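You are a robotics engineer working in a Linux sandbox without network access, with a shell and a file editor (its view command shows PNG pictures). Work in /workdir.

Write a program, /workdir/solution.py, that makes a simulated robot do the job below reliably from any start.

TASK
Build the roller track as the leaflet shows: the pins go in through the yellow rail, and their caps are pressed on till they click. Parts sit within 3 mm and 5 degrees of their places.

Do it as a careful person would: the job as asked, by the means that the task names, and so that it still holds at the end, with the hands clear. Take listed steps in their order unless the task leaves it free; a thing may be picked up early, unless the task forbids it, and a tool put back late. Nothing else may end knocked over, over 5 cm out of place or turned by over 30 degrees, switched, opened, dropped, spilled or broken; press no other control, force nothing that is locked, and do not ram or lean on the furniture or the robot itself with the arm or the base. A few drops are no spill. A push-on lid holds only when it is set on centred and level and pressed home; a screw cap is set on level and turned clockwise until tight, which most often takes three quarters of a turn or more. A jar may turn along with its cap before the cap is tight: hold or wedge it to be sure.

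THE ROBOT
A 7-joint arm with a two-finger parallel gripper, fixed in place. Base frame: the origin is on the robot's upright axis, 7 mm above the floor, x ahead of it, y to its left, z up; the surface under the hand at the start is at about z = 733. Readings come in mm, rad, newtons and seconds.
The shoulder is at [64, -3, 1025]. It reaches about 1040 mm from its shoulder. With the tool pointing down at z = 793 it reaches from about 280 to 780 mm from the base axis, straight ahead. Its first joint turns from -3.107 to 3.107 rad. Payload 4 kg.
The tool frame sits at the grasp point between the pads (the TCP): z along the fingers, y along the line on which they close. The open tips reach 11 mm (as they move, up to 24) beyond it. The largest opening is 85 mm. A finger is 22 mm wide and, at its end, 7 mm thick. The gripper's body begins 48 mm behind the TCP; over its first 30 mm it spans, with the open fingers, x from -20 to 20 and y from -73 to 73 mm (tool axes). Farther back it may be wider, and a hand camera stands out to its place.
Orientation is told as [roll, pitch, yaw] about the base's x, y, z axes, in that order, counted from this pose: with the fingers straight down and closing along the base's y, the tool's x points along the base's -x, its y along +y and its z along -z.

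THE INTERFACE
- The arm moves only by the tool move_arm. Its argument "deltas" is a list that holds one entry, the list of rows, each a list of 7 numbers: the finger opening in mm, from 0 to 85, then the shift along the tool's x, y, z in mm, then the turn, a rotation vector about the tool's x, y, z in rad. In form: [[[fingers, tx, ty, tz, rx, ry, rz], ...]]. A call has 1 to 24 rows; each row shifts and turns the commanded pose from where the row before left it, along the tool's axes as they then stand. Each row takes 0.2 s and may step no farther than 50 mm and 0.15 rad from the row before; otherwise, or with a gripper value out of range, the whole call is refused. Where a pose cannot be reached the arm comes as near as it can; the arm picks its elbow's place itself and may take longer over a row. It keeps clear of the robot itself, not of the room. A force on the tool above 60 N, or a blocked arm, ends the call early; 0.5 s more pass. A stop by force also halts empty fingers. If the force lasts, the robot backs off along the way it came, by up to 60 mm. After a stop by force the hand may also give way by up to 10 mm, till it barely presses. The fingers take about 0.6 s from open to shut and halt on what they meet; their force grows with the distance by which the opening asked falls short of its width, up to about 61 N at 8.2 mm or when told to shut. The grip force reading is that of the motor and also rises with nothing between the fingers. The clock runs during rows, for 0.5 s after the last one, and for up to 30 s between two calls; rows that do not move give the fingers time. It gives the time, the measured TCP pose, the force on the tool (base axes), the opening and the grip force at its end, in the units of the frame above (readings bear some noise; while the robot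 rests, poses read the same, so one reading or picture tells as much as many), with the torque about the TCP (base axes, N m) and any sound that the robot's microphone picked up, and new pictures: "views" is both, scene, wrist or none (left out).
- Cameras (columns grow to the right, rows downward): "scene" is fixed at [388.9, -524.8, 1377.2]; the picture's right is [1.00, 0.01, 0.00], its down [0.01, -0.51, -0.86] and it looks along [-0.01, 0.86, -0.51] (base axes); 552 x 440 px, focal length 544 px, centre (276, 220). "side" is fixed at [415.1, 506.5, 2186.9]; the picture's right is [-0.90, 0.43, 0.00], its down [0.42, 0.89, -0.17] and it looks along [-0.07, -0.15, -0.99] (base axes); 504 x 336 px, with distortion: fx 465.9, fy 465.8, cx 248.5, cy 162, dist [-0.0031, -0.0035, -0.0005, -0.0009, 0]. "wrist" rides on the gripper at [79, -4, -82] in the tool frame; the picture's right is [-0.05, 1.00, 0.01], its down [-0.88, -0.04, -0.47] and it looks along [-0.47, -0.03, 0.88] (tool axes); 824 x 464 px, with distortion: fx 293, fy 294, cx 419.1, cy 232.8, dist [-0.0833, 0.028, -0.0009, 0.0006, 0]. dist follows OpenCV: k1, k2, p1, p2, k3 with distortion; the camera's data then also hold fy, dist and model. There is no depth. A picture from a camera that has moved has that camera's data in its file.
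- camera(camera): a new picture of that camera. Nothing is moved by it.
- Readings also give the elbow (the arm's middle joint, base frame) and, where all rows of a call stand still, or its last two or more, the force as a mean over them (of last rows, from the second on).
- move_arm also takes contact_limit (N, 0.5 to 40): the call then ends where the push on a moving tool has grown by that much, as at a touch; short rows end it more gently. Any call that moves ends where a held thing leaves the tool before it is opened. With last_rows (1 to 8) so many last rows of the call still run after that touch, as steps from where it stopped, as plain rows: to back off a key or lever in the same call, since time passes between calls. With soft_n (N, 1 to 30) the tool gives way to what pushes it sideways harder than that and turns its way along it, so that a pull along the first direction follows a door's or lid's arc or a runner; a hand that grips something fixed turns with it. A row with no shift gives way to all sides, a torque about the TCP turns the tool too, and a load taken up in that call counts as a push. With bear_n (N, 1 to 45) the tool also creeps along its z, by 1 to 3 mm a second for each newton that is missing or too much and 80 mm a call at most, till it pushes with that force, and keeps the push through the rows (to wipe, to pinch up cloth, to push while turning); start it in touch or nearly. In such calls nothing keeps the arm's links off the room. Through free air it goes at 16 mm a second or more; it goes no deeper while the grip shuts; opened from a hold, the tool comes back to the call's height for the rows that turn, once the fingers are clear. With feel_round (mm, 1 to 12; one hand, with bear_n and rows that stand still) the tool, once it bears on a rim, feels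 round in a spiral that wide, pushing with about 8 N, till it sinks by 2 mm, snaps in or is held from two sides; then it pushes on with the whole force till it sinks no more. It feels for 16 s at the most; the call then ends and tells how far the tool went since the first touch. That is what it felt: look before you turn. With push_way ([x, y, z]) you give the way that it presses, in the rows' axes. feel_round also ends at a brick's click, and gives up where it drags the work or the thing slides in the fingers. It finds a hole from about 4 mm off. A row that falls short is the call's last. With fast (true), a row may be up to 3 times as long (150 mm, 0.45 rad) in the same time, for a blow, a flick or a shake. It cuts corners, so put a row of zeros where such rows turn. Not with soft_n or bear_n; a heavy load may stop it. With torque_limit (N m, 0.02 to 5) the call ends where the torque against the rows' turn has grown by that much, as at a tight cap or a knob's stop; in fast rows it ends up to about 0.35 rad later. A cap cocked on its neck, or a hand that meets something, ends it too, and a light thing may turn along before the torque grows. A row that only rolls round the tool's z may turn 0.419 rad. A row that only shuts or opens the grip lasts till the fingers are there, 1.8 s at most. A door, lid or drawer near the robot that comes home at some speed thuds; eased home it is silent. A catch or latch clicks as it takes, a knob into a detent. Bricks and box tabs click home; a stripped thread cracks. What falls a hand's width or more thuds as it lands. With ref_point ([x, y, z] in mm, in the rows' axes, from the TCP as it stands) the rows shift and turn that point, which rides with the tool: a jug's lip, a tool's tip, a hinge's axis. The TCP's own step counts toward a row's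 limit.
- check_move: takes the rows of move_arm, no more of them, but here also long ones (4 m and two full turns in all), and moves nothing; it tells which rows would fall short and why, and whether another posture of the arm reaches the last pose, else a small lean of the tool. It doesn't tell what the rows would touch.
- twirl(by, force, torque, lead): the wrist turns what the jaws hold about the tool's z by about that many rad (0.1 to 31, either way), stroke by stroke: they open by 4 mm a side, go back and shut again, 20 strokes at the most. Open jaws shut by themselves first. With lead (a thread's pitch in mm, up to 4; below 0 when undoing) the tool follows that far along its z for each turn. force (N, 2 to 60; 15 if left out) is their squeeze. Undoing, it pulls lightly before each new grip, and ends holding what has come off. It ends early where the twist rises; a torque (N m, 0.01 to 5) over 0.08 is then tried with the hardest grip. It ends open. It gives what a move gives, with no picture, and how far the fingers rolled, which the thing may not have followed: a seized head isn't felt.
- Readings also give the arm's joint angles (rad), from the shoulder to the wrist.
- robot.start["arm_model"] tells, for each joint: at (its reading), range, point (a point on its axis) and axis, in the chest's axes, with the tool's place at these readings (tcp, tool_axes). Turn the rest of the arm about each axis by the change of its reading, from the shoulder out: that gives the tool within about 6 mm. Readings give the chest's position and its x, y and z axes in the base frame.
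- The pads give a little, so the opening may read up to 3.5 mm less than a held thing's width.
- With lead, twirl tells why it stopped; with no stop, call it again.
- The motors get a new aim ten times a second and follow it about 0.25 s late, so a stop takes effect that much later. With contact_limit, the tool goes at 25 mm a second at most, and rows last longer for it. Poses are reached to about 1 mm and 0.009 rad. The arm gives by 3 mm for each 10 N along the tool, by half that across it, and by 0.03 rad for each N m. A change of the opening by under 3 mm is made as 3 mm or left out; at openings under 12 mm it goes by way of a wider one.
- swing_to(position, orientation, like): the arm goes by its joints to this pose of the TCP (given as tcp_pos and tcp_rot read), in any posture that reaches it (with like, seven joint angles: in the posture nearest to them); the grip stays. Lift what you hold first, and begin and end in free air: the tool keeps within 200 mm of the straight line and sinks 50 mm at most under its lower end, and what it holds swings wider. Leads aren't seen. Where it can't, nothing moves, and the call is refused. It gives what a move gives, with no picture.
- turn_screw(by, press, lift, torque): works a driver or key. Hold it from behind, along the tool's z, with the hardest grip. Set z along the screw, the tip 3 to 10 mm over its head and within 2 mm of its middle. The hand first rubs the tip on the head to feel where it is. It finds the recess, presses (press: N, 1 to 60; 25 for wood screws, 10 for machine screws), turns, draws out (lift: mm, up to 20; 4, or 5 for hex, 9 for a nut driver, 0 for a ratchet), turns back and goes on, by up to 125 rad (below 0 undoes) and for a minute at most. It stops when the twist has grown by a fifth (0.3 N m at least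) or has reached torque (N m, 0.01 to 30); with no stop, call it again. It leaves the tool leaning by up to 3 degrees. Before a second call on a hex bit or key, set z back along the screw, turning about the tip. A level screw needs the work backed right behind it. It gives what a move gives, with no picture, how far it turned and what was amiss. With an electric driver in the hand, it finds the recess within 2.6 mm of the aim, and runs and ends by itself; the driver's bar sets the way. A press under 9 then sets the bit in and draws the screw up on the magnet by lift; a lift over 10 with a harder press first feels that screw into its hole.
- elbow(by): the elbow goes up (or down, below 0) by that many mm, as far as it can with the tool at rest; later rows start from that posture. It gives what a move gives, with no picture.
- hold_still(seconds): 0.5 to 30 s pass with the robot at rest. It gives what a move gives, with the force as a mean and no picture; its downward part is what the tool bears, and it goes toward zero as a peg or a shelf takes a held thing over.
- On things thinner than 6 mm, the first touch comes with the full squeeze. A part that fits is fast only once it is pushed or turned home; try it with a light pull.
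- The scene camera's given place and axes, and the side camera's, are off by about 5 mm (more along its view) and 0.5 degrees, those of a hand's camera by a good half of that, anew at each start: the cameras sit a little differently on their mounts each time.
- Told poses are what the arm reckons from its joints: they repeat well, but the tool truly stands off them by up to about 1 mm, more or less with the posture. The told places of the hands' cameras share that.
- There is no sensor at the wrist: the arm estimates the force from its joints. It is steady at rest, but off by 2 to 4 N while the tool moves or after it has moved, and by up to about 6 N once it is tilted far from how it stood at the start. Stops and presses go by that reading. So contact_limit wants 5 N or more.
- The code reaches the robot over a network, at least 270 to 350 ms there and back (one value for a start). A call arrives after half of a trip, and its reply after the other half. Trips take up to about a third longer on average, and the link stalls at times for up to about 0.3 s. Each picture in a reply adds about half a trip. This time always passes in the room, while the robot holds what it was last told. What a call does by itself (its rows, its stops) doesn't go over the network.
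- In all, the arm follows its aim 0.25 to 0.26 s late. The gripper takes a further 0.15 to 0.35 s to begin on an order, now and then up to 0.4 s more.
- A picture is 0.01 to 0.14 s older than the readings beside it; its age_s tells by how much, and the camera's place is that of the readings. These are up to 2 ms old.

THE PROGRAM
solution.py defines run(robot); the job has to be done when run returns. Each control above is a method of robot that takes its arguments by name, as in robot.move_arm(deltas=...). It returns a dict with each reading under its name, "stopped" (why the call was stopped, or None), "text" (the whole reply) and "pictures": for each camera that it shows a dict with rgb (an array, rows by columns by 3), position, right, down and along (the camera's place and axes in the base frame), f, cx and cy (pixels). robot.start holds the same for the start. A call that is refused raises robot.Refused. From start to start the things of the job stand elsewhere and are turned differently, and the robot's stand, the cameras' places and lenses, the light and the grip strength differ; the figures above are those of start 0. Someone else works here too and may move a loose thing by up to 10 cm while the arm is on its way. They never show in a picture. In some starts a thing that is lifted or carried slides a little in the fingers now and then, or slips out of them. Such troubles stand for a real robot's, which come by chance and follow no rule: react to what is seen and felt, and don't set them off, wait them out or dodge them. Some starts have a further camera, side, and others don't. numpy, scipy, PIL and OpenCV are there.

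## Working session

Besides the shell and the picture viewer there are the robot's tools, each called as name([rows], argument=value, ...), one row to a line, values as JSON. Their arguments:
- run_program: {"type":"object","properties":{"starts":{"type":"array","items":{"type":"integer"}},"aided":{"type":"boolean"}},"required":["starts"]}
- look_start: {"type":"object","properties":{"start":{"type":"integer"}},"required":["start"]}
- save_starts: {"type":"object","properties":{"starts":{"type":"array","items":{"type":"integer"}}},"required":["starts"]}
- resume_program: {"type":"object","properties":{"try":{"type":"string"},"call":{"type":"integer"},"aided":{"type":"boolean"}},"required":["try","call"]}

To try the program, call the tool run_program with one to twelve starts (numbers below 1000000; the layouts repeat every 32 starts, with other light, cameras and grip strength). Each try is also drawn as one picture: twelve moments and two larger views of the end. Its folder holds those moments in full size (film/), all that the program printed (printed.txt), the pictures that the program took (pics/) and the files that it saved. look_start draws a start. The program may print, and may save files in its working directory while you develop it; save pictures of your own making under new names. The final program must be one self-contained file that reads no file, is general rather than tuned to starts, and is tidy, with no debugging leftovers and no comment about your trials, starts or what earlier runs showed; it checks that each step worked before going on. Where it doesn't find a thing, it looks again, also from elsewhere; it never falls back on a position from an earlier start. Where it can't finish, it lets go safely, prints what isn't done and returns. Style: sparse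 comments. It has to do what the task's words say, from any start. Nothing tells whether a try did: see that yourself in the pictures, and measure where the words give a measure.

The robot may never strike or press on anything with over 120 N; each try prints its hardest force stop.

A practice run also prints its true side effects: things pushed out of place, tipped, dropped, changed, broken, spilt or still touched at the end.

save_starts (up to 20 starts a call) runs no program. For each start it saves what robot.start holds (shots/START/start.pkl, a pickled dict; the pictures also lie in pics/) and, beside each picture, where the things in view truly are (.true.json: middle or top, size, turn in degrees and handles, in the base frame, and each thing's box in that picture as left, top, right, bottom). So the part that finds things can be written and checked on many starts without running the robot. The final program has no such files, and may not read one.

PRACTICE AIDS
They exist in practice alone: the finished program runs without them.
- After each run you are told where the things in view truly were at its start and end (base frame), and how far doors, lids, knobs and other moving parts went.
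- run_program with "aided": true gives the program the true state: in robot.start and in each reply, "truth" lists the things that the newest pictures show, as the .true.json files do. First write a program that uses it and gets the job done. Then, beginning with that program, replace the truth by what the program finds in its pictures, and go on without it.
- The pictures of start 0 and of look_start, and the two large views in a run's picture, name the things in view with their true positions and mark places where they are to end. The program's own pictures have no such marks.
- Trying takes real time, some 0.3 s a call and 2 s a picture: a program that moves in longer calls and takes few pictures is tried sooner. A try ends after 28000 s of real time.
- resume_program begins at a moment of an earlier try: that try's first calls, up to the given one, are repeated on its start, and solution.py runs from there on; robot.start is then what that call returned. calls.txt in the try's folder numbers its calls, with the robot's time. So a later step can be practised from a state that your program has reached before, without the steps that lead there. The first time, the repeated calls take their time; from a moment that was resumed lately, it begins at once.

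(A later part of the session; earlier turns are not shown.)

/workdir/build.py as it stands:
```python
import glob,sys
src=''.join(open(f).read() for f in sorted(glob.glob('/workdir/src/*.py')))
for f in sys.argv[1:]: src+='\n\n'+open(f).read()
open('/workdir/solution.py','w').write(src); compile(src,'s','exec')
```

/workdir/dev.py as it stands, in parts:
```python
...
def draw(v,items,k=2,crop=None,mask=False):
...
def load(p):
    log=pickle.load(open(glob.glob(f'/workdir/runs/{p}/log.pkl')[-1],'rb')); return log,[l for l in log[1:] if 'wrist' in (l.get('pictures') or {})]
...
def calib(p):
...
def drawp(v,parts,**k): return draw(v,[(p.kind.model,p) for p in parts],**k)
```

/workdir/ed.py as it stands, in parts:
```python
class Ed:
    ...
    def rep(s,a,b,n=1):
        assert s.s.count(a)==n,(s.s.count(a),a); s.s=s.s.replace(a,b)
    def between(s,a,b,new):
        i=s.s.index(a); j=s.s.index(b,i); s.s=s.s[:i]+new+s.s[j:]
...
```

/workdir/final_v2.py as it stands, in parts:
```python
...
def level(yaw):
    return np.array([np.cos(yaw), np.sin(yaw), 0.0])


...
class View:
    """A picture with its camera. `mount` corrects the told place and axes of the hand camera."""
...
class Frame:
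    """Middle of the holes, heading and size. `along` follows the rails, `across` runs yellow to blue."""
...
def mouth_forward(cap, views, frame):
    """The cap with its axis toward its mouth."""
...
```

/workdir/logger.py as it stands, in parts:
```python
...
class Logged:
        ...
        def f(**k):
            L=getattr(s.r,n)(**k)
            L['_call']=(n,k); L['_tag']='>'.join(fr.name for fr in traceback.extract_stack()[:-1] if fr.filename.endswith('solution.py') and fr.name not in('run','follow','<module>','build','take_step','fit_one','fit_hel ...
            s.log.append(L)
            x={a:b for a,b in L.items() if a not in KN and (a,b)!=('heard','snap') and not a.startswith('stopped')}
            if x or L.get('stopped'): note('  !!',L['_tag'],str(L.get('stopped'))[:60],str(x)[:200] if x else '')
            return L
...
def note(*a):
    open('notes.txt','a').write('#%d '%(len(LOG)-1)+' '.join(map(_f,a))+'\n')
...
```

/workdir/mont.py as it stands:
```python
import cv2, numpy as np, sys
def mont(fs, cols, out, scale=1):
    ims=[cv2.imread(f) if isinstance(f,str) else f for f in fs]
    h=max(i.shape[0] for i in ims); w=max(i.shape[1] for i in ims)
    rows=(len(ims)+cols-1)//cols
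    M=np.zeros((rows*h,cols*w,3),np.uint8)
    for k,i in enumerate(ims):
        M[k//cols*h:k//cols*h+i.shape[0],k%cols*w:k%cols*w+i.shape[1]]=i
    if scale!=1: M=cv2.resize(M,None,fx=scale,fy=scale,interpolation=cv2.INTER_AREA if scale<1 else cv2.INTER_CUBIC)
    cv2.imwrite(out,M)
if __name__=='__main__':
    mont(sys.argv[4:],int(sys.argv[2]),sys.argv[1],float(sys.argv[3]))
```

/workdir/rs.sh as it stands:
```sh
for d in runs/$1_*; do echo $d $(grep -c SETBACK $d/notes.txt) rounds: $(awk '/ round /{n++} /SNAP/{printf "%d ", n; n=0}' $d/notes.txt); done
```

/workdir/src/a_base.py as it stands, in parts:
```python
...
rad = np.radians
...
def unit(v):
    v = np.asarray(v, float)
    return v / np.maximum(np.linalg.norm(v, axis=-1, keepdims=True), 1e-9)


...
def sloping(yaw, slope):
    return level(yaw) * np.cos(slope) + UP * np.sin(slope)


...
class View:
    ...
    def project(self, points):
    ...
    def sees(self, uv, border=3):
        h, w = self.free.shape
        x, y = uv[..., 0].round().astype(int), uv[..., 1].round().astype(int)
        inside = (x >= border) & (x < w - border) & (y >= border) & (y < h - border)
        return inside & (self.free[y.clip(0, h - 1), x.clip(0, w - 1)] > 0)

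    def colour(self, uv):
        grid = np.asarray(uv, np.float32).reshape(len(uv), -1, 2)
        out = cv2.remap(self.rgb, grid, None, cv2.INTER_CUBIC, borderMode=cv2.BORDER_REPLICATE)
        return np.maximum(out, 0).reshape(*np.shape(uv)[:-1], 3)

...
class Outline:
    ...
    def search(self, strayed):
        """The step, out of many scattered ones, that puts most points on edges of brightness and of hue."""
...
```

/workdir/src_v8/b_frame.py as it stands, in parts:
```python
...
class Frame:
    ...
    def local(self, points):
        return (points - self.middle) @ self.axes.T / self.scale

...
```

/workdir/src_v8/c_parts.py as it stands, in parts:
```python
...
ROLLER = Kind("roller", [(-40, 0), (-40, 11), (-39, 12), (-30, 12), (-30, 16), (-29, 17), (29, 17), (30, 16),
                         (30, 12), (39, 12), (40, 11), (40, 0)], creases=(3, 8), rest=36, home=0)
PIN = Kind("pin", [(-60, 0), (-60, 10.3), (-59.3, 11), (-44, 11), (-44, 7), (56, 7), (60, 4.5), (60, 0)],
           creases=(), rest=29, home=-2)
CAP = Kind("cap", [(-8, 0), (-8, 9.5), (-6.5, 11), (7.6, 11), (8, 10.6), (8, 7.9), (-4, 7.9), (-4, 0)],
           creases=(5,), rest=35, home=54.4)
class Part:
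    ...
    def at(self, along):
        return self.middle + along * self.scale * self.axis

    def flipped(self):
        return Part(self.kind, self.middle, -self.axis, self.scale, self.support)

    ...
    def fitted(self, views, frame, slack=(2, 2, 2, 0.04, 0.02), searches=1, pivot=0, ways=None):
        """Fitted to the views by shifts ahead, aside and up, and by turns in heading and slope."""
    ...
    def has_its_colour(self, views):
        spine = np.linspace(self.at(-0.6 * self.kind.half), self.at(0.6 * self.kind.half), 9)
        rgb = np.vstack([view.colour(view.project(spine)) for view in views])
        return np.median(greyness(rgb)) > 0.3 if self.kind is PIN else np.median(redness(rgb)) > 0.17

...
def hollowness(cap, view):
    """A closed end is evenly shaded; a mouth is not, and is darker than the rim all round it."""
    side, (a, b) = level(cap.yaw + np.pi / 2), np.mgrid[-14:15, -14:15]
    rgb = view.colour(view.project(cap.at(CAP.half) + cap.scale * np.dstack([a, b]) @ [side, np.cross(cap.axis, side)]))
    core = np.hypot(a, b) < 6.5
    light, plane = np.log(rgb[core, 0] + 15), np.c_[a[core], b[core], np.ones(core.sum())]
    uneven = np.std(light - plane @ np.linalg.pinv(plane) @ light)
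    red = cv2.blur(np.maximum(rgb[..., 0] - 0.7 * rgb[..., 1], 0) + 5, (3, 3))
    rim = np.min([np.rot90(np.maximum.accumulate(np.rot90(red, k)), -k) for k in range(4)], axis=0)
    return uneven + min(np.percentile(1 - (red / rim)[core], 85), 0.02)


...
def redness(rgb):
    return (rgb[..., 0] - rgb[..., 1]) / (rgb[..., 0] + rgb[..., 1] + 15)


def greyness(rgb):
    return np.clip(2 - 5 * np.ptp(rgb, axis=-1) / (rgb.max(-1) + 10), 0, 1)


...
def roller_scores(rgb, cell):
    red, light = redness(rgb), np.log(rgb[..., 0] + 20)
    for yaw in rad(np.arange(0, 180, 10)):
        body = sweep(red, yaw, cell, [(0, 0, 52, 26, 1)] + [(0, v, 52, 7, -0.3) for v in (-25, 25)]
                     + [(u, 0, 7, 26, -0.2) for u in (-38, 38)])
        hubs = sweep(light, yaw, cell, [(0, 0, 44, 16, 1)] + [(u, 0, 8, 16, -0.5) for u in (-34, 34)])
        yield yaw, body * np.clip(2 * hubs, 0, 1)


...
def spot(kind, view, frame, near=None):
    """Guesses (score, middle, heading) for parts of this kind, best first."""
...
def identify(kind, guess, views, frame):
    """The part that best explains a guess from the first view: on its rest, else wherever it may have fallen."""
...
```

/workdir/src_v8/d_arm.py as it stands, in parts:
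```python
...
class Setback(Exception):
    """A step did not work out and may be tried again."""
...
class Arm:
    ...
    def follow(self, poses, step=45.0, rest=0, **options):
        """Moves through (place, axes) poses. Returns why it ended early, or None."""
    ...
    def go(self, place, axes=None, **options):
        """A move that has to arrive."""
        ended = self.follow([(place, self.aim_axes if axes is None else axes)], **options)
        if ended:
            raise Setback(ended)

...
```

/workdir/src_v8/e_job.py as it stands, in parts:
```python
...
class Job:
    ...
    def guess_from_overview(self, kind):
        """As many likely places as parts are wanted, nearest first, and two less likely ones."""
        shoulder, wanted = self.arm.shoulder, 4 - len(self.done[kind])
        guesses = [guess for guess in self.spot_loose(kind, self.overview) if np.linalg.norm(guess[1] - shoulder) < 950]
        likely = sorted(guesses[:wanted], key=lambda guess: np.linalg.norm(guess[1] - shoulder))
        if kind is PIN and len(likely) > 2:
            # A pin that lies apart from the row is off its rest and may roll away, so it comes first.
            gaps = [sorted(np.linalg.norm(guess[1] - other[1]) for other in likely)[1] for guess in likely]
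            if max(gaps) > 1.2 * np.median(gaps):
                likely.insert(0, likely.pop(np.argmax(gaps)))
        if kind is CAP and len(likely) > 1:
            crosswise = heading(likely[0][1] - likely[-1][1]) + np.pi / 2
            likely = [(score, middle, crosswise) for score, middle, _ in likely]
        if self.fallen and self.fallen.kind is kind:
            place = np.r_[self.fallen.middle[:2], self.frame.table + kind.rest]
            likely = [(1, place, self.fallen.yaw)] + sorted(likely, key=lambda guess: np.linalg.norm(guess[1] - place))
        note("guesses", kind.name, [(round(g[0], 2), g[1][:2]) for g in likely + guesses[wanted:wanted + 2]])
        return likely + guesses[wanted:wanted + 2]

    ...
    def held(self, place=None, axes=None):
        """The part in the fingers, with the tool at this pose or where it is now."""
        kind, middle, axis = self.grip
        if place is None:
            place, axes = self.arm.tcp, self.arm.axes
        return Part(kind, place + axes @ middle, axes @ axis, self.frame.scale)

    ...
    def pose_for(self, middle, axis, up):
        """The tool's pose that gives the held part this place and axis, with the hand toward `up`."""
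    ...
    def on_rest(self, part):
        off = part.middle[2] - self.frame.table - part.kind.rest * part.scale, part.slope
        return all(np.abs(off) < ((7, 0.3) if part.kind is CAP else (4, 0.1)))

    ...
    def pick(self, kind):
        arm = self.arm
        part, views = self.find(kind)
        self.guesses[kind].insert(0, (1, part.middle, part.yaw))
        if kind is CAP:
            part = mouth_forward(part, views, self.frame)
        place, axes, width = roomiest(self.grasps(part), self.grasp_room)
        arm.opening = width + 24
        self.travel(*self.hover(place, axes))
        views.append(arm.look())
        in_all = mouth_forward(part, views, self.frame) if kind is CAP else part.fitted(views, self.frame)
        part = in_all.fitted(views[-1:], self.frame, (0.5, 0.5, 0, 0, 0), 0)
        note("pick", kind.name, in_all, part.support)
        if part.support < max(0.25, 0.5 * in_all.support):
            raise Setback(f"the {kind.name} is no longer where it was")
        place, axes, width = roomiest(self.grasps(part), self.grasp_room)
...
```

```bash
cd /workdir && python3 - <<'EOF'
from ed import Ed
with Ed('c_parts.py') as e:
    e.between('    def has_its_colour','    def distance','''    def has_its_colour(self, views):
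        samples = []
        for view in views:
            side = unit(np.cross(self.axis, view.eye - self.middle))
            points = [self.at(along * self.kind.half) + aside * self.kind.radius * side
                      for along, aside in product(np.linspace(-0.6, 0.6, 5), repeat=2)]
            samples.append(view.colour(view.project(points)))
        rgb = np.vstack(samples)
        return np.percentile(greyness(rgb) - 0.3 if self.kind is PIN else redness(rgb) - 0.14, 60) > 0

''')
EOF
cat > audit.py <<'EOF'
import re,glob,sys,numpy as np,collections
D=collections.defaultdict(list); F=r'(-?[\d.]+)'
for p in sorted(glob.glob('/workdir/runs/*/notes.txt')):
    r=int(p.split('/')[-2][:3]); s=int(p.split('start')[1].split('/')[0])
    if r<int(sys.argv[1]) or r in(41,45,46,47,48): continue
    T=open(p).read(); add=lambda k,v:D[k].append((float(v),s))
    for k in('roller','pin','cap'):
        g=re.search(r'guesses %s (.*)'%k,T)
        if g:
            S=sorted(map(float,re.findall(r'\(%s \['%F,g[1])),reverse=True)+[0]*5; add('spot4 '+k,S[3]); add('spot4-5 '+k,S[3]-S[4])
        for g in re.finditer(r'pick %s <.*@%s.*> %s'%(k,F,F),T): add('pick '+k,g[1]); add('hover/all '+k,float(g[2])/float(g[1]))
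        for g in re.finditer(r'pick %s .*\n(?:.*\n){1,4}?.* grip %s %s'%(k,F,F),T): add('width '+k,float(g[1])-float(g[2]))
        for g in re.finditer(r'hold %s .*@%s'%(k,F),T): add('hold '+k,g[1])
        for g in re.finditer(r'home %s \d \[(.*)\] %s'%(k,F),T): add('home '+k,g[2]); add('homed '+k,np.linalg.norm(np.array(g[1].split(),float)))
    for g in re.finditer(r'pushed %s.*\n(?!.*pushed)'%F,T): add('short',g[1])
for k in sorted(D):
    v=sorted(D[k]); a=[x for x,_ in v]; f=lambda q:' '.join('%.2f(%d)'%e for e in q)
    print(k.ljust(17),len(v),f(v[:4]),'|',np.percentile(a,[5,50,95]).round(2),'|',f(v[-2:]))
EOF
python3 audit.py 35
```

```text
hold cap          302 0.25(200) 0.63(242) 0.64(242) 0.65(176) | [0.7  0.82 0.91] | 0.95(1028) 0.96(312)
hold pin          289 0.55(249) 0.61(344) 0.63(365) 0.65(1005) | [0.7  0.83 0.91] | 0.94(1020) 0.95(1020)
hold roller       292 0.72(216) 0.72(1005) 0.73(165) 0.74(177) | [0.77 0.85 0.89] | 0.93(191) 0.93(303)
home cap          589 0.63(1024) 0.64(177) 0.65(1005) 0.65(1029) | [0.81 0.95 0.98] | 0.99(1004) 0.99(1029)
home pin          298 0.45(211) 0.47(239) 0.48(371) 0.50(203) | [0.58 0.73 0.85] | 0.91(281) 0.91(1004)
home roller       1188 0.44(211) 0.46(248) 0.46(280) 0.48(335) | [0.6  0.72 0.82] | 0.88(1020) 0.89(194)
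homed cap         589 0.01(176) 0.04(164) 0.04(164) 0.05(165) | [0.12 0.42 0.94] | 1.27(203) 1.71(274)
homed pin         298 0.01(1000) 0.02(1005) 0.03(271) 0.03(207) | [0.06 0.22 0.47] | 0.72(203) 0.77(203)
homed roller      1188 0.02(345) 0.02(377) 0.03(377) 0.03(382) | [0.18 0.66 1.2 ] | 1.50(335) 1.55(203)
hover/all cap     303 0.81(1026) 0.82(1001) 0.86(374) 0.88(374) | [0.92 1.05 1.16] | 1.33(365) 1.34(371)
hover/all pin     314 0.60(221) 0.69(203) 0.72(249) 0.75(280) | [0.84 1.   1.17] | 1.34(371) 1.58(371)
hover/all roller  292 0.85(1003) 0.85(378) 0.85(371) 0.86(1000) | [0.9  0.99 1.09] | 1.21(371) 1.21(371)
pick cap          303 0.55(211) 0.55(242) 0.56(211) 0.56(280) | [0.64 0.79 0.9 ] | 0.93(1029) 0.94(306)
pick pin          314 0.51(239) 0.53(371) 0.56(242) 0.57(211) | [0.61 0.75 0.83] | 0.87(1004) 0.87(1004)
pick roller       292 0.56(371) 0.62(203) 0.62(374) 0.64(371) | [0.69 0.79 0.85] | 0.87(377) 0.88(185)
short             291 -1.28(335) -0.98(280) -0.96(177) -0.88(176) | [-0.67 -0.09  0.45] | 0.71(248) 0.79(194)
spot4 cap         72 0.29(380) 0.30(221) 0.31(203) 0.31(210) | [0.31 0.38 0.46] | 0.46(1023) 0.46(1028)
spot4 pin         73 0.17(376) 0.18(216) 0.19(249) 0.19(271) | [0.19 0.21 0.24] | 0.24(1029) 0.25(1023)
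spot4 roller      73 0.16(176) 0.17(166) 0.18(379) 0.20(378) | [0.2  0.24 0.3 ] | 0.31(239) 0.31(374)
spot4-5 cap       72 0.01(1021) 0.03(161) 0.03(1022) 0.04(377) | [0.04 0.17 0.38] | 0.44(274) 0.46(185)
spot4-5 pin       73 0.02(376) 0.04(1021) 0.04(271) 0.04(377) | [0.04 0.07 0.21] | 0.23(274) 0.23(306)
spot4-5 roller    73 0.00(365) 0.01(166) 0.01(203) 0.01(1015) | [0.02 0.09 0.27] | 0.30(1000) 0.31(374)
width cap         302 -0.83(200) -0.78(312) -0.78(1026) -0.75(194) | [-0.36 -0.12  0.2 ] | 0.38(254) 1.33(1000)
width pin         307 -21.71(249) -21.71(249) -0.86(210) -0.69(374) | [-0.5  -0.19  0.17] | 0.27(1023) 2.51(239)
width roller      292 -1.30(1001) -1.13(199) -1.05(176) -0.97(371) | [-0.57 -0.22  0.08] | 0.17(254) 0.17(254)
```

```bash
cd /workdir && python3 - <<'EOF'
from ed import Ed
with Ed('c_parts.py') as e:
    e.rep('''        rgb = np.vstack(samples)
        return np.percentile(greyness(rgb) - 0.3 if self.kind is PIN else redness(rgb) - 0.14, 60) > 0
''','''        measure, least = {ROLLER: (redness, 0.14), PIN: (greyness, 0.3), CAP: (redness, 0.2)}[self.kind]
        return np.percentile(measure(np.vstack(samples)), 60) > least
''')
    e.rep('body * np.clip(2 * hubs, 0, 1)','body * np.clip(2.5 * hubs, 0, 1.25)')
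with Ed('e_job.py') as e:
    e.rep('and two less likely ones','and some less likely ones')
    e.rep('return likely + guesses[wanted:wanted + 2]','return likely + guesses[wanted:wanted + 4]')
EOF
cat > thol.py <<'EOF'
from dev import *
rows=[]
for d in [d for d in sorted(glob.glob('runs/*/cal2.npy'))][int(sys.argv[1])::2]:
    p=d.split('/')[1]; s=int(p.split('start')[1]); log,fr,mk=calib(p)
    T=open(f'runs/{p}/notes.txt').read()
    for g in re.finditer(r'#(\d+) pick cap <(.*?),(.*?),(.*?) y(\S+) s(\S+) @([\d.]+)',T):
        V=[mk(l) for l in [l for l in log[1:int(g[1])+1] if 'wrist' in (l.get('pictures') or {})][-4:]]
        x=np.array(g.groups()[1:],float); cap=Part(CAP,x[:3],sloping(*rad(x[3:5])),fr.scale); 
        facing = np.array([unit(v.eye - cap.middle) @ cap.axis * v.sees(v.project(cap.middle), 20) for v in V]); m=1
        if facing.max() < -facing.min(): cap,facing,m=cap.flipped(),-facing,0
        a=cap.fitted(V,fr); votes=[hollowness(a,v) for v,sh in zip(V,facing) if sh>=.65*facing.max()]
        rows.append([int(p[:3]),s,int(g[1]),m,np.median(votes),a.support,facing.max()])
    del log
np.save(f'/tmp/hol{sys.argv[1]}.npy',rows)
EOF
export OMP_NUM_THREADS=1 OPENBLAS_NUM_THREADS=1; (python3 thol.py 0 & python3 thol.py 1; wait) 2>&1 | tail -5; python3 - <<'EOF'
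import numpy as np
np.set_printoptions(suppress=True,precision=3,linewidth=200)
A=np.vstack([np.load(f'/tmp/hol{k}.npy') for k in(0,1)]); A=A[A[:,4].argsort()]; i=np.searchsorted(A[:,4],.068); print(len(A),i); print(A[i-6:i+6]); print(np.median(A[:i,4]),np.median(A[i:,4]))
EOF
```

```text
455 237
[[  34.     134.     743.       0.       0.025    0.74     0.482]
 [  34.     143.     535.       0.       0.026    0.659    0.482]
 [  34.     134.     726.       0.       0.027    0.773    0.483]
 [  34.     143.     551.       0.       0.028    0.743    0.494]
 [  34.     143.     566.       0.       0.029    0.699    0.48 ]
 [  34.     143.     650.       0.       0.03     0.69     0.491]
 [  49.    1028.     272.       1.       0.075    0.599    0.418]
 [  28.     139.     270.       1.       0.083    0.625    0.424]
 [  34.     132.     571.       0.       0.086    0.675    0.505]
 [  27.     157.     364.       1.       0.087    0.685    0.396]
 [  28.     139.     306.       1.       0.092    0.659    0.414]
 [  37.     254.     329.       1.       0.101    0.604    0.419]]
0.01329327282199605 0.13190082909745277
```

```bash
cd /workdir && grep -A8 "^#571 pick" runs/034_start132/notes.txt | cut -c1-130; python3 - <<'EOF'
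from dev import *
A=np.vstack([np.load(f'/tmp/hol{k}.npy') for k in(0,1)]); print(A[(A[:,3]==1)!=(A[:,4]>.068)])
ims=[]
for p,i in(('034_start132',571),('049_start1028',272)):
    log,fr,mk=calib(p); g=re.search(r'#%d pick cap <(.*?),(.*?),(.*?) y'%i,open(f'runs/{p}/notes.txt').read()); c=np.array(g.groups(),float)
    for l in [l for l in log[1:i+1] if 'wrist' in (l.get('pictures') or {})][-4:]:
        v=mk(l); ims.append(draw(v,[],k=4,crop=(v.project(c),35,35)))
mont(ims,4,'v/a.png',1)
EOF
```

```text
#571 pick cap <625,166,767.2 y27 s0 @0.75 err[-0.44 0.81 -1.8]> 0.75
#571 grasp [27.3 -0.00 -0.42] 0
#574 grip 19.90 20.92 58.60 [0.17 -0.17 0.14] [-1.3 -1.5 -1.2]
#580 hold cap [-0.03 0.17 -0.06] -0.11 <498,400,813.5 y317 s-0 @0.84 err[-1.0 0.09 -1.5]> 19.90
#584 rests [0.46 -0.46 -3.3] [-1.1 1.5 1.9]
#585 level [-0.21 -0.24 -2.7] [-0.80 -1.6 -0.61]
#588 SETBACK the cap did not click
#593 pushed 0.30 [-0.19 -8.1 -1.4]
#598 hold cap [-0.02 -0.00 2.4] -3.83 <499,400,816.0 y317 s-4 @0.75 err[-1.2 -0.21 -1.0]> 19.90
[[ 34.   132.   571.     0.     0.09   0.68   0.5 ]]
```

View /workdir/v/a.png

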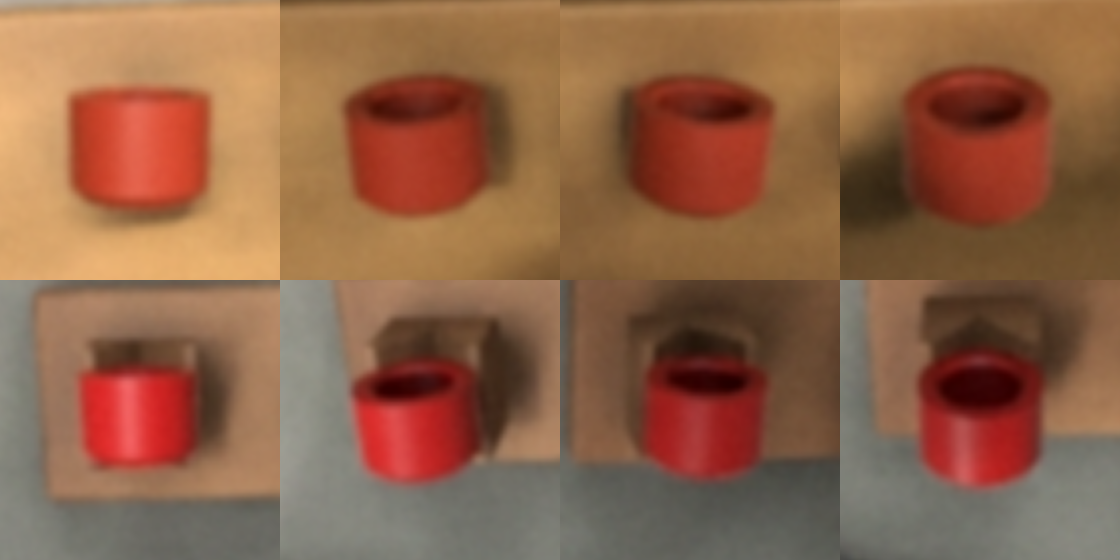

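```bash
cd /workdir && grep -l "patches.pkl\|mouth.pkl" *.py; cat m7.py | head -40
```

```text
m1.py
m2.py
m3.py
m4.py
m5.py
m7.py
from dev import *
FLIP={('032_start136',487),('025_start11',470),('034_start132',571),('025_start11',332),('025_start11',401),('025_start44',378),('032_start134',885)}
D=pickle.load(open('mouth.pkl','rb'))
H=[];old=hollowness
def hollowness(*a): H.append(old(*a)); return H[-1]
import dev; dev.hollowness=hollowness
res=[]
for p,i,R,m,x,mid,ax,t in D:
    fr=Frame(x); V=[View(r,mount=m) for r in R]; cap=Part(CAP,mid,ax,fr.scale)
    true=-ax if (p,i) in FLIP else ax
    for n in (3,4):
        H.clear(); c=mouth_forward(cap if n==4 else cap.flipped(),V[:n],fr)
        res.append((round(float(np.median(H)),3),bool(c.axis@true>0),n,p,i,round(mid[2]-fr.table)))
res.sort()
print([r for r in res if not r[1] or .045<r[0]<.088]); print(len(res))
```

```bash
cd /workdir && cat > m8.py <<'EOF'
import pickle,sys,glob,re
exec(open('final_v2.py').read())
FLIP={('032_start136',487),('025_start11',470),('034_start132',571),('025_start11',332),('025_start11',401),('025_start44',378),('032_start134',885)}
def feats(cap,view):
    side, (a, b) = level(cap.yaw + np.pi / 2), np.mgrid[-14:15, -14:15]
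    rgb = view.colour(view.project(cap.at(CAP.half) + cap.scale * np.dstack([a, b]) @ [side, np.cross(cap.axis, side)]))
    core = np.hypot(a, b) < 6.5
    light, plane = np.log(rgb[core, 0] + 15), np.c_[a[core], b[core], np.ones(core.sum())]
    uneven = np.std(light - plane @ np.linalg.pinv(plane) @ light)
    red = cv2.blur(np.maximum(rgb[..., 0] - 0.7 * rgb[..., 1], 0) + 5, (3, 3))
    rim = np.min([np.rot90(np.maximum.accumulate(np.rot90(red, k)), -k) for k in range(4)], axis=0)
    H.append((uneven,np.percentile(1 - (red / rim)[core], 85))); return 1
hollowness=feats
def data():
    if sys.argv[1]=='0':
        for p,i,R,m,x,mid,ax,t in pickle.load(open('mouth.pkl','rb')): yield p,i,[View(r,mount=m) for r in R],Frame(x),mid,ax
    else:
        import dev
        for d in sorted(glob.glob('runs/0[34]*/cal2.npy')):
            p=d.split('/')[1]
            if int(p[:3])<35: continue
            log,fr,mk=dev.calib(p)
            for g in re.finditer(r'#(\d+) pick cap <(.*?),(.*?),(.*?) y(\S+) s(\S+) @([\d.]+)',open(f'runs/{p}/notes.txt').read()):
                x=np.array(g.groups()[1:],float)
                yield p,int(g[1]),[mk(l) for l in [l for l in log[1:int(g[1])+1] if 'wrist' in (l.get('pictures') or {})][-4:]],fr,x[:3],sloping(*rad(x[3:5]))
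res=[]
for p,i,V,fr,mid,ax in data():
    cap=Part(CAP,mid,ax,fr.scale); true=-ax if (p,i) in FLIP else ax
    for n in (3,4):
        H=[]; c=mouth_forward(cap if n==4 else cap.flipped(),V[:n],fr)
        res.append((c.axis@true>0,n,int(p[:3]),int(p[9:]),i,*np.median(H,0),np.degrees(cap.slope)))
np.save(f'/tmp/m8{sys.argv[1]}.npy',res)
EOF
export OMP_NUM_THREADS=1 OPENBLAS_NUM_THREADS=1; (python3 m8.py 0 & python3 m8.py 1; wait) 2>&1 | tail -5; python3 - <<'EOF'
import numpy as np
np.set_printoptions(suppress=True,precision=3,linewidth=200)
A=np.vstack([np.load(f'/tmp/m8{k}.npy') for k in(0,1)]); O,C=A[A[:,0]==1],A[A[:,0]==0]; print(len(O),len(C))
for j in(5,6): print(C[np.argsort(-C[:,j])[:5],1:]); print(O[np.argsort(O[:,j])[:5],1:]); print()
EOF
```

```text
563 621
[[  4.     32.    145.    519.      0.12    0.182  21.095]
 [  4.     32.    136.    687.      0.059   0.      4.172]
 [  4.     32.    136.    658.      0.047   0.      1.143]
 [  4.     32.    136.    673.      0.045   0.      1.9  ]
 [  4.     32.    136.    704.      0.044   0.     -1.13 ]]
[[   3.      32.     145.     519.       0.036    0.402   21.095]
 [   4.      49.    1028.     272.       0.055    0.374  -11.   ]
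 [   3.      34.     132.     571.       0.061    0.183    0.272]
 [   3.      25.      44.     378.       0.061    0.183    1.344]
 [   3.      25.      11.     332.       0.063    0.119    0.968]]

[[  4.     32.    134.    885.      0.041   0.296  -1.025]
 [  4.     32.    145.    519.      0.12    0.182  21.095]
 [  3.     32.    134.    885.      0.043   0.157  -1.025]
 [  3.     32.    151.    917.      0.026   0.048   0.017]
 [  4.     32.    151.    917.      0.024   0.017   0.017]]
[[  4.     32.    136.    487.      0.081   0.032   0.328]
 [  3.     32.    136.    487.      0.067   0.056   0.328]
 [  3.     25.     11.    401.      0.063   0.065   2.355]
 [  3.     25.     11.    470.      0.071   0.101   1.35 ]
 [  4.     25.     11.    470.      0.068   0.118   1.35 ]]
```

```bash
cd /workdir && python3 - <<'EOF'
from ed import Ed
with Ed('c_parts.py') as e:
    e.rep('''    return uneven + min(np.percentile(1 - (red / rim)[core], 85), 0.02)''','''    return uneven + np.interp(np.percentile(1 - (red / rim)[core], 85), (0, 0.02, 0.5), (0, 0.02, 0.045))''')
EOF
grep -B2 -A13 "^#272 pick" runs/049_start1028/notes.txt | cut -c1-170; grep "pick cap\|hold cap" runs/049_start1028/notes.txt;  bash rs.sh 049; python3 - <<'EOF'
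from dev import *
log,fr,mk=calib('049_start1028'); V=[mk(l) for l in [l for l in log[1:273] if 'wrist' in (l.get('pictures') or {})][-4:]]
sh=lambda p:print(p.middle,np.degrees([p.yaw,p.slope]),round(p.support,2))
g=min(spot(CAP,V[0],fr,np.array([350,336,781.]))[:4],key=lambda g:np.linalg.norm(g[1]-(350,336,781)))
p=identify(CAP,g,V[:3],fr); sh(p); q=mouth_forward(p,V[:3],fr); sh(q); q=mouth_forward(q,V,fr); sh(q)
r=Part(CAP,q.middle,level(q.yaw),fr.scale).fitted(V,fr,searches=2); sh(r)
mont([drawp(v,[a],k=6,crop=(v.project(a.middle),25,25)) for a in (q,r) for v in V],4,'v/a.png',1)
EOF
```

```text
#264 guesses cap ((0.46 [349.6 340.4]) (0.47 [367.6 380.4]) (0.46 [383.6 420.4]) (0.47 [401.6 462.4]) (0.23 [505.6 286.4]) (0.21 [539.6 324.4]))
#270 seen cap [349.6 340.4 780.2] (<351,335,779.6 y338 s12 @0.71> <368,377,780.0 y336 s0 @0.72> <387,419,779.9 y334 s-0 @0.72>)
#272 pick cap <351,335,779.8 y158 s-11 @0.58> 0.56
#272 grasp [-21.6 0.00 -11.2] 0
#276 grip 21.30 20.93 22.10 [0.09 0.02 0.60] [0.54 0.83 0.38]
#279 along 9.30 88.83 0.66
#283 hold cap [0.46 0.07 -0.26] 12.24 <498,400,813.7 y317 s12 @0.77> 21.30
#288 rests [0.53 -0.43 -0.86] [0.77 -0.57 7.2]
#289 level [0.26 -0.49 -1.7] [0.81 -0.01 5.5]
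#291 round 11.00 now [0.68 -2.3 0.29] gap 2.17 [-19.1 0.66 8.8] 21.30 
#292 round 11.82 now [0.86 -2.6 0.48] gap 1.79 [-20.5 0.71 7.7] 20.70 
#293 round 12.64 now [0.68 -2.6 0.07] gap 1.76 [-23.3 2.2 7.0] 21.30 SNAP
#297 home cap 3 [0.34 -1.2 0.00] 0.98
#302 home cap 3 [0.39 -0.34 0.00] 0.95
#302 home roller 3 [-0.19 0.28 0.00] 0.74
#302 home pin 2 [0.01 -0.04 0.00] 0.67
#272 pick cap <351,335,779.8 y158 s-11 @0.58> 0.56
#283 hold cap [0.46 0.07 -0.26] 12.24 <498,400,813.7 y317 s12 @0.77> 21.30
#310 pick cap <369,377,779.3 y156 s0 @0.68> 0.69
#322 hold cap [0.37 0.04 0.06] 0.42 <462,360,813.5 y317 s0 @0.82> 20.70
#347 pick cap <387,419,780.1 y156 s0 @0.83> 0.96
#358 hold cap [0.00 0.01 1.1] -0.58 <426,322,814.8 y317 s-1 @0.95> 20.70
#381 pick cap <406,460,779.7 y156 s0 @0.69> 0.69
#394 hold cap [0.08 0.55 0.15] 0.43 <389,282,813.4 y317 s0 @0.78> 20.70
runs/049_start1015 0 rounds: 3 3 3 3
runs/049_start1020 0 rounds: 3 4 2 4
runs/049_start1021 0 rounds: 3 3 3 3
runs/049_start1022 0 rounds: 4 3 3 5
runs/049_start1023 0 rounds: 2 3 3 2
runs/049_start1024 0 rounds: 3 2 3 2
runs/049_start1025 0 rounds: 3 3 2 2
runs/049_start1026 11 rounds: 9 9 4
runs/049_start1027 0 rounds: 3 4 2 3
runs/049_start1028 0 rounds: 3 3 3 3
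runs/049_start1029 0 rounds: 2 3 3 3
runs/049_start371 0 rounds: 3 3 3 3
[350.08 335.44 780.29] [156.39  -0.34] 0.7
[350.1  335.41 780.28] [156.59  -0.57] 0.68
[350.31 335.14 779.64] [156.24  -0.46] 0.65
[350.28 335.14 779.62] [156.12   0.12] 0.67
```

View /workdir/v/a.png

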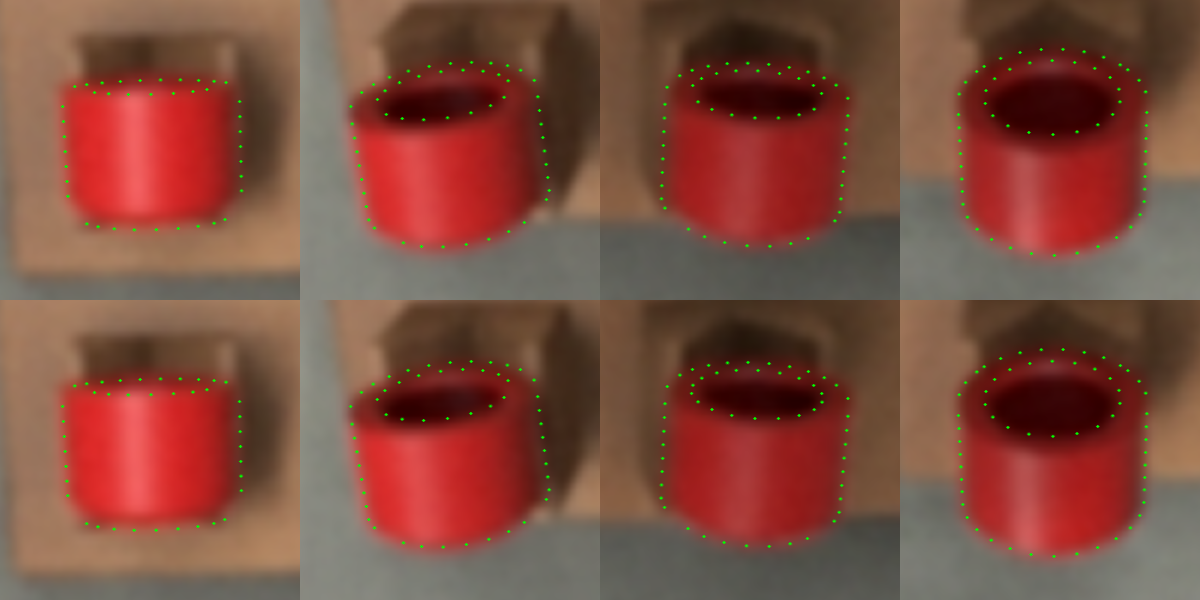

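```bash
cd /workdir && python3 - <<'EOF'
from ed import Ed
with Ed('e_job.py') as e:
    e.rep('''        if kind is CAP:
            part = mouth_forward(part, views, self.frame)
''','''        if kind is CAP:
            levelled = Part(CAP, part.middle, level(part.yaw), part.scale)
            part = mouth_forward(levelled if self.on_rest(part) else part, views, self.frame)
''')
EOF
grep -E "rests|level|round " runs/049_start1026/notes.txt | cut -c1-100; for r in 035 036 037 038 042 043; do bash rs.sh $r; done | sed 's/runs.//;s/rounds://;s/_start/:/' | awk '{m=0;for(i=3;i<=NF;i++)if($i>m)m=$i; if(m>=5)print}'
```

```text
#303 rests [0.43 0.62 -0.27] [-2.8 -0.47 5.2]
#304 level [0.20 0.91 -0.20] [-0.39 -1.2 4.6]
#306 round 11.00 now [0.55 -1.8 0.14] gap 4.13 [-19.7 -3.5 5.2] 20.80 
#307 round 11.82 now [0.60 -2.7 0.33] gap 3.25 [-22.4 -2.9 5.4] 20.80 
#308 round 12.64 now [0.51 -3.4 0.22] gap 2.52 [-25.0 -3.6 5.3] 20.80 
#309 round 13.45 now [0.94 -3.6 0.41] gap 2.25 [-26.4 -4.0 6.2] 20.80 
#310 round 14.27 now [1.00 -3.8 0.28] gap 2.08 [-28.9 -3.3 6.6] 20.80 
#311 round 15.09 now [0.99 -4.0 0.34] gap 1.83 [-30.2 -4.7 5.4] 20.80 
#312 round 15.91 now [0.57 -4.2 0.22] gap 1.66 [-28.6 -4.2 5.3] 20.80 
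#313 round 16.73 now [0.55 -3.6 0.19] gap 2.28 [-28.8 -3.7 5.1] 20.80 
#314 round 17.55 now [0.49 -4.5 -0.10] gap 1.36 [-28.1 -4.1 4.5] 20.80 SNAP
#346 rests [0.42 -0.04 -0.29] [-1.4 -0.60 3.8]
#347 level [-0.11 0.22 -0.66] [2.0 -0.66 3.8]
#349 round 11.00 now [1.2 -0.16 0.40] gap 5.19 [-17.9 -2.1 5.8] 20.80 
#350 round 11.82 now [1.1 -1.0 0.64] gap 4.29 [-18.6 -2.5 5.1] 20.80 
#351 round 12.64 now [1.3 -2.4 0.34] gap 2.78 [-20.7 -3.5 4.9] 20.80 
#352 round 13.45 now [1.3 -2.6 0.30] gap 2.59 [-21.1 -2.5 2.8] 20.80 
#353 round 14.27 now [1.2 -2.7 0.48] gap 2.48 [-24.3 -3.5 5.2] 20.80 
#354 round 15.09 now [1.1 -3.1 0.31] gap 2.12 [-27.2 -3.2 5.1] 20.80 
#355 round 15.91 now [1.1 -2.8 0.31] gap 2.42 [-27.7 -3.3 4.4] 20.80 
#356 round 16.73 now [1.1 -2.4 0.13] gap 2.85 [-27.9 -2.9 5.7] 20.80 
#357 round 17.55 now [1.2 -4.0 -0.11] gap 1.08 [-27.6 -5.1 5.6] 20.80 SNAP
#386 rests [-0.03 0.81 -1.5] [-1.6 0.78 3.6]
#387 level [-0.33 0.20 -2.1] [1.1 -0.85 3.5]
#389 round 11.00 now [1.2 -0.77 0.42] gap 4.62 [-15.8 -2.6 6.2] 20.50 
#390 round 11.82 now [1.2 -2.4 0.41] gap 2.91 [-17.5 -1.9 3.1] 20.50 
#391 round 12.64 now [1.2 -2.4 0.52] gap 2.90 [-20.3 -3.5 5.8] 20.50 
#392 round 13.45 now [1.1 -3.6 0.39] gap 1.61 [-22.2 -2.9 4.3] 20.80 SNAP
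038:335 0  2 3 5 2
042:371 0  6 2 2 3
```

```bash
cd /workdir; cat state.py resume.py
```

```text
# state.py RUN N... : replays a run offline with its own solution.py, dumps the job state after call N
import sys,pickle,numpy as np,os,types
run=sys.argv[1]; Ns=sorted(map(int,sys.argv[2:]))
log=pickle.load(open(f'/workdir/runs/{run}/log.pkl','rb'))
src=open(f'/workdir/runs/{run}/solution.py').read().split('import pickle, traceback')[0]
G={'note':lambda *a:None}; exec(compile(src,'sol','exec'),G)
class P(pickle.Pickler):
    def persistent_id(s,o):
        if isinstance(o,Fake): return ('robot',)
        t=type(o).__name__
        if t=='Kind': return ('kind',o.name)
        if t in('Job','Arm','Frame','Part','Leaflet','View'): return ('obj',t,o.__dict__)
class Fake:
    class Refused(Exception): pass
    start=log[0]; n=0
    def __getattr__(s,name):
        if name.startswith('__'): raise AttributeError
        def f(**k):
            if s.n in Ns:
                fr=sys._getframe(); L={}
                while fr:
                    if fr.f_code.co_name in('press_cap','insert_pin','lay_roller'): L={a:b for a,b in fr.f_locals.items() if a in('index','frame','up')}
                    fr=fr.f_back
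                P(open(f'/workdir/runs/{run}/state{s.n}.pkl','wb')).dump((job,L,AIM[0]))
                if s.n==Ns[-1]: sys.exit()
            s.n+=1; assert log[s.n]['_call'][0]==name,(s.n,name)
            AIM[0]=(job.arm.aim.copy(),job.arm.aim_axes.copy(),job.arm.opening)
            return log[s.n]
        return f
AIM=[None]
job=G['Job'](Fake()); job.build()
def restore(robot,path):
    class U(pickle.Unpickler):
        def persistent_load(s,i):
            if i[0]=='robot': return robot
            if i[0]=='kind': return {'roller':ROLLER,'pin':PIN,'cap':CAP}[i[1]]
            o=object.__new__(globals()[i[1]])
            if i[1]=='Job': o.__dict__.update(Job(types.SimpleNamespace(start=FIRST)).__dict__)
            if i[1]=='Arm': o.__dict__.update(Arm(types.SimpleNamespace(start=FIRST)).__dict__)
            o.__dict__.update(i[2]); return o
    import types
    FIRST=pickle.load(open('/workdir/shots/0/start.pkl','rb'))
    job,L,aim=U(open(path,'rb')).load()
    job.arm.aim,job.arm.aim_axes,job.arm.opening=aim; job.arm.last=robot.start
    return job,L
def state_for(robot):
    import glob
    for f in glob.glob('/workdir/runs/*/state*.pkl'):
        job,L=restore(robot,f)
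        n=int(f.split('state')[-1][:-4]); line=open(f.rsplit('/',1)[0]+'/calls.txt').read().split('\n')[n-1]
        if abs(float(line.split()[1])-robot.start['time'])<1.5 and np.linalg.norm(job.arm.aim-job.arm.tcp)<12:
            print('state',f); return job,L
    raise Exception('no state %s'%robot.start['time'])
```

```bash
cd /workdir && cat > presser.py <<'EOF'
SETS=eval(open('/workdir/sets.txt').read())
def press_all_round(self, frame, up):
    arm, ahead = self.arm, -frame.across
    side = np.cross(up, ahead)
    centre = self.held().at(4.5)
    a,b,adv,vert=SETS[len(self.done[CAP])]; note('SET',a,b,adv,vert)
    def pose(advance, load=0, skew=0, phase=0):
        axis = unit(ahead + skew * (np.cos(phase) * up - np.sin(phase) * side))
        shift = advance * ahead + load * (np.cos(phase) * side + vert * np.sin(phase) * up)
        return self.pose_for(centre + shift - 4.5 * frame.scale * axis, axis, up)
    def gone():
        return self.held().at(4.5) - centre
    arm.go(*pose(0, *a), step=5, rest=2)
    for load, skew in np.linspace(a,b, 12):
        if arm.clicked or gone() @ side > 6:
            break
        start = gone() @ ahead
        arm.follow([pose(start + adv * phase, load, skew, phase) for phase in np.linspace(0, 2 * np.pi, 13)[1:]])
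        note("round", load, "now", frame.axes @ gone(), "gap", frame.local(self.held().at(8))[1] - 46, frame.axes @ arm.force, arm.width, "SNAP" * arm.clicked)
    arm.follow([pose(gone() @ ahead)], step=3, rest=2)
    if not arm.clicked:
        raise Setback("the cap did not click")
Job.press_all_round=press_all_round
EOF
echo "[((11,.08),(20,.08),.3,.7),((11,.11),(20,.11),.3,.7),((11,.05),(20,.05),.3,1.0),((11,.035),(20,.035),.3,.7)]" > sets.txt; python3 build.py presser.py logger.py
```

```text
(no output)
```

run_program(starts=[1026], aided=true)

```text
start 1026: the program ran to its end; ended at 933 s after 445 calls; force stops 0; side effects: none; picture: runs/050_start1026/film.png
truly, at the start (base frame, mm): roller middle [411.0, -454.0, 779.0], turned 103.0 degrees; axle pin middle [691.0, 114.0, 772.0], turned -95.0 degrees; roller middle [424.0, -512.0, 779.0], turned 103.0 degrees; axle pin middle [733.0, 89.0, 772.0], turned -89.0 degrees; roller middle [437.0, -569.0, 779.0], turned 103.0 degrees; axle pin middle [775.0, 64.0, 772.0], turned -109.0 degrees; roller middle [450.0, -626.0, 779.0], turned -77.0 degrees; axle pin middle [818.0, 39.0, 772.0], turned -101.0 degrees; axle cap middle [683.0, -139.0, 780.0], turned -45.0 degrees; axle cap middle [717.0, -176.0, 780.0], turned -45.0 degrees; axle cap middle [751.0, -213.0, 780.0], turned 71.0 degrees; axle cap middle [785.0, -250.0, 780.0], turned -49.0 degrees; roller board middle [430.0, -540.0, 759.0], turned -167.0 degrees
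truly, at the end (base frame, mm): roller middle [629.0, -275.0, 788.0], turned -44.0 degrees; axle pin middle [627.0, -277.0, 788.0], turned -44.0 degrees; roller middle [591.0, -238.0, 788.0], turned -44.0 degrees; axle pin middle [589.0, -240.0, 788.0], turned -44.0 degrees; roller middle [553.0, -201.0, 788.0], turned -44.0 degrees; axle pin middle [551.0, -203.0, 788.0], turned -44.0 degrees; roller middle [515.0, -165.0, 788.0], turned 136.0 degrees; axle pin middle [513.0, -167.0, 788.0], turned 136.0 degrees; axle cap middle [664.0, -238.0, 788.0], turned 136.0 degrees; axle cap middle [626.0, -201.0, 788.0], turned 136.0 degrees; axle cap middle [588.0, -164.0, 788.0], turned -44.0 degrees; axle cap middle [550.0, -128.0, 788.0], turned -44.0 degrees; cap board middle [735.0, -195.0, 760.0], turned -138.0 degrees; pin board middle [758.0, 84.0, 757.0], turned -121.0 degrees; leaflet middle [902.0, -370.0, 877.0], turned -130.0 degrees; roller board middle [431.0, -540.0, 759.0], turned -167.0 degrees
Setback: the cap did not click
The track is built: four rollers, four pins, and four caps that clicked.
calls 446 pics 105 time 932.2 cpu 43
```

```bash
cd /workdir && cat > rr.sh <<'EOF'
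for d in runs/$1_*; do echo $d; grep -E "SET|round |hold cap" $d/notes.txt | sed -E 's/^#[0-9]+ //; s/round .* gap ([^ ]+) \[([^ ]+) ([^ ]+) .*\] [0-9.]+/\1(\2,\3)/; s/hold cap (\[.*\] [^ ]+) <.*/H\1/' | tr '\n' ' ' | sed 's/H\[/\n[/g'; echo; done
EOF
bash rr.sh 050
```

```text
runs/050_start1026

[0.05 0.13 0.08] 0.32 SET (11 0.08) (20 0.08) 0.30 0.70 3.16(-19.2,-2.8)  2.48(-20.0,-1.7)  2.11(-23.0,-2.6)  0.83(-26.8,-4.2) SNAP 
[0.01 0.25 0.04] 0.05 SET (11 0.11) (20 0.11) 0.30 0.70 4.01(-18.4,-3.7)  3.28(-20.6,-2.2)  2.79(-23.0,-2.3)  2.05(-24.0,-2.6)  1.78(-26.3,-3.6)  1.92(-27.9,-3.9)  1.67(-27.3,-3.7)  0.72(-28.3,-2.5) SNAP 
[0.01 0.50 0.18] 0.64 SET (11 0.05) (20 0.05) 0.30 1.00 4.48(-19.4,-2.8)  2.96(-19.9,-2.9)  2.45(-23.1,-2.3)  1.29(-24.8,-3.5) SNAP 
[0.01 0.33 2.7] 0.65 SET (11 0.04) (20 0.04) 0.30 0.70 5.92(-15.9,-1.9)  5.05(-19.4,-2.2)  4.71(-20.6,-3.2)  4.70(-22.7,-2.9)  4.19(-24.3,-4.0)  4.18(-25.9,-3.1)  3.42(-27.5,-3.8)  2.42(-27.3,-4.2)  2.26(-27.4,-3.0)  1.76(-28.1,-4.0)  2.16(-28.3,-2.0)  1.62(-28.1,-4.6)  SETBACK the cap did not click 
[0.03 0.08 -0.02] -0.03 SET (11 0.04) (20 0.04) 0.30 0.70 4.64(-16.5,-1.9)  3.17(-18.8,-2.4)  2.11(-21.6,-2.8)  1.99(-22.3,-2.3)  0.72(-24.7,-3.2) SNAP 
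```

```bash
cd /workdir && echo "[((11,.06),(20,.075),.7,.7),((11,.06),(20,.075),1.1,.7),((11,.06),(20,.075),.7,1.0),((11,.06),(20,.075),.3,1.0)]" > sets.txt
```

```text
(no output)
```

run_program(starts=[1026,1026], aided=true)

```text
start 1026: the program ran to its end; ended at 841 s after 413 calls; force stops 0; side effects: none; picture: runs/051_start1026/film.png
truly, at the start (base frame, mm): roller middle [411.0, -454.0, 779.0], turned 103.0 degrees; axle pin middle [691.0, 114.0, 772.0], turned -95.0 degrees; roller middle [424.0, -512.0, 779.0], turned 103.0 degrees; axle pin middle [733.0, 89.0, 772.0], turned -89.0 degrees; roller middle [437.0, -569.0, 779.0], turned 103.0 degrees; axle pin middle [775.0, 64.0, 772.0], turned -109.0 degrees; roller middle [450.0, -626.0, 779.0], turned -77.0 degrees; axle pin middle [818.0, 39.0, 772.0], turned -101.0 degrees; axle cap middle [683.0, -139.0, 780.0], turned -45.0 degrees; axle cap middle [717.0, -176.0, 780.0], turned -45.0 degrees; axle cap middle [751.0, -213.0, 780.0], turned 71.0 degrees; axle cap middle [785.0, -250.0, 780.0], turned -49.0 degrees; roller board middle [430.0, -540.0, 759.0], turned -167.0 degrees
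truly, at the end (base frame, mm): roller middle [629.0, -274.0, 788.0], turned -44.0 degrees; axle pin middle [627.0, -276.0, 788.0], turned -44.0 degrees; roller middle [591.0, -238.0, 788.0], turned -44.0 degrees; axle pin middle [589.0, -240.0, 788.0], turned -44.0 degrees; roller middle [553.0, -201.0, 788.0], turned -44.0 degrees; axle pin middle [551.0, -203.0, 788.0], turned -44.0 degrees; roller middle [515.0, -164.0, 788.0], turned -44.0 degrees; axle pin middle [513.0, -167.0, 788.0], turned -44.0 degrees; axle cap middle [664.0, -238.0, 788.0], turned -43.0 degrees; axle cap middle [626.0, -202.0, 788.0], turned -44.0 degrees; axle cap middle [588.0, -164.0, 788.0], turned -44.0 degrees; axle cap middle [550.0, -128.0, 788.0], turned -44.0 degrees; cap board middle [735.0, -195.0, 760.0], turned -138.0 degrees; pin board middle [758.0, 83.0, 757.0], turned -120.0 degrees; leaflet middle [902.0, -370.0, 877.0], turned -130.0 degrees; roller board middle [431.0, -540.0, 759.0], turned -167.0 degrees
The track is built: four rollers, four pins, and four caps that clicked.
calls 414 pics 103 time 840.5 cpu 47
```

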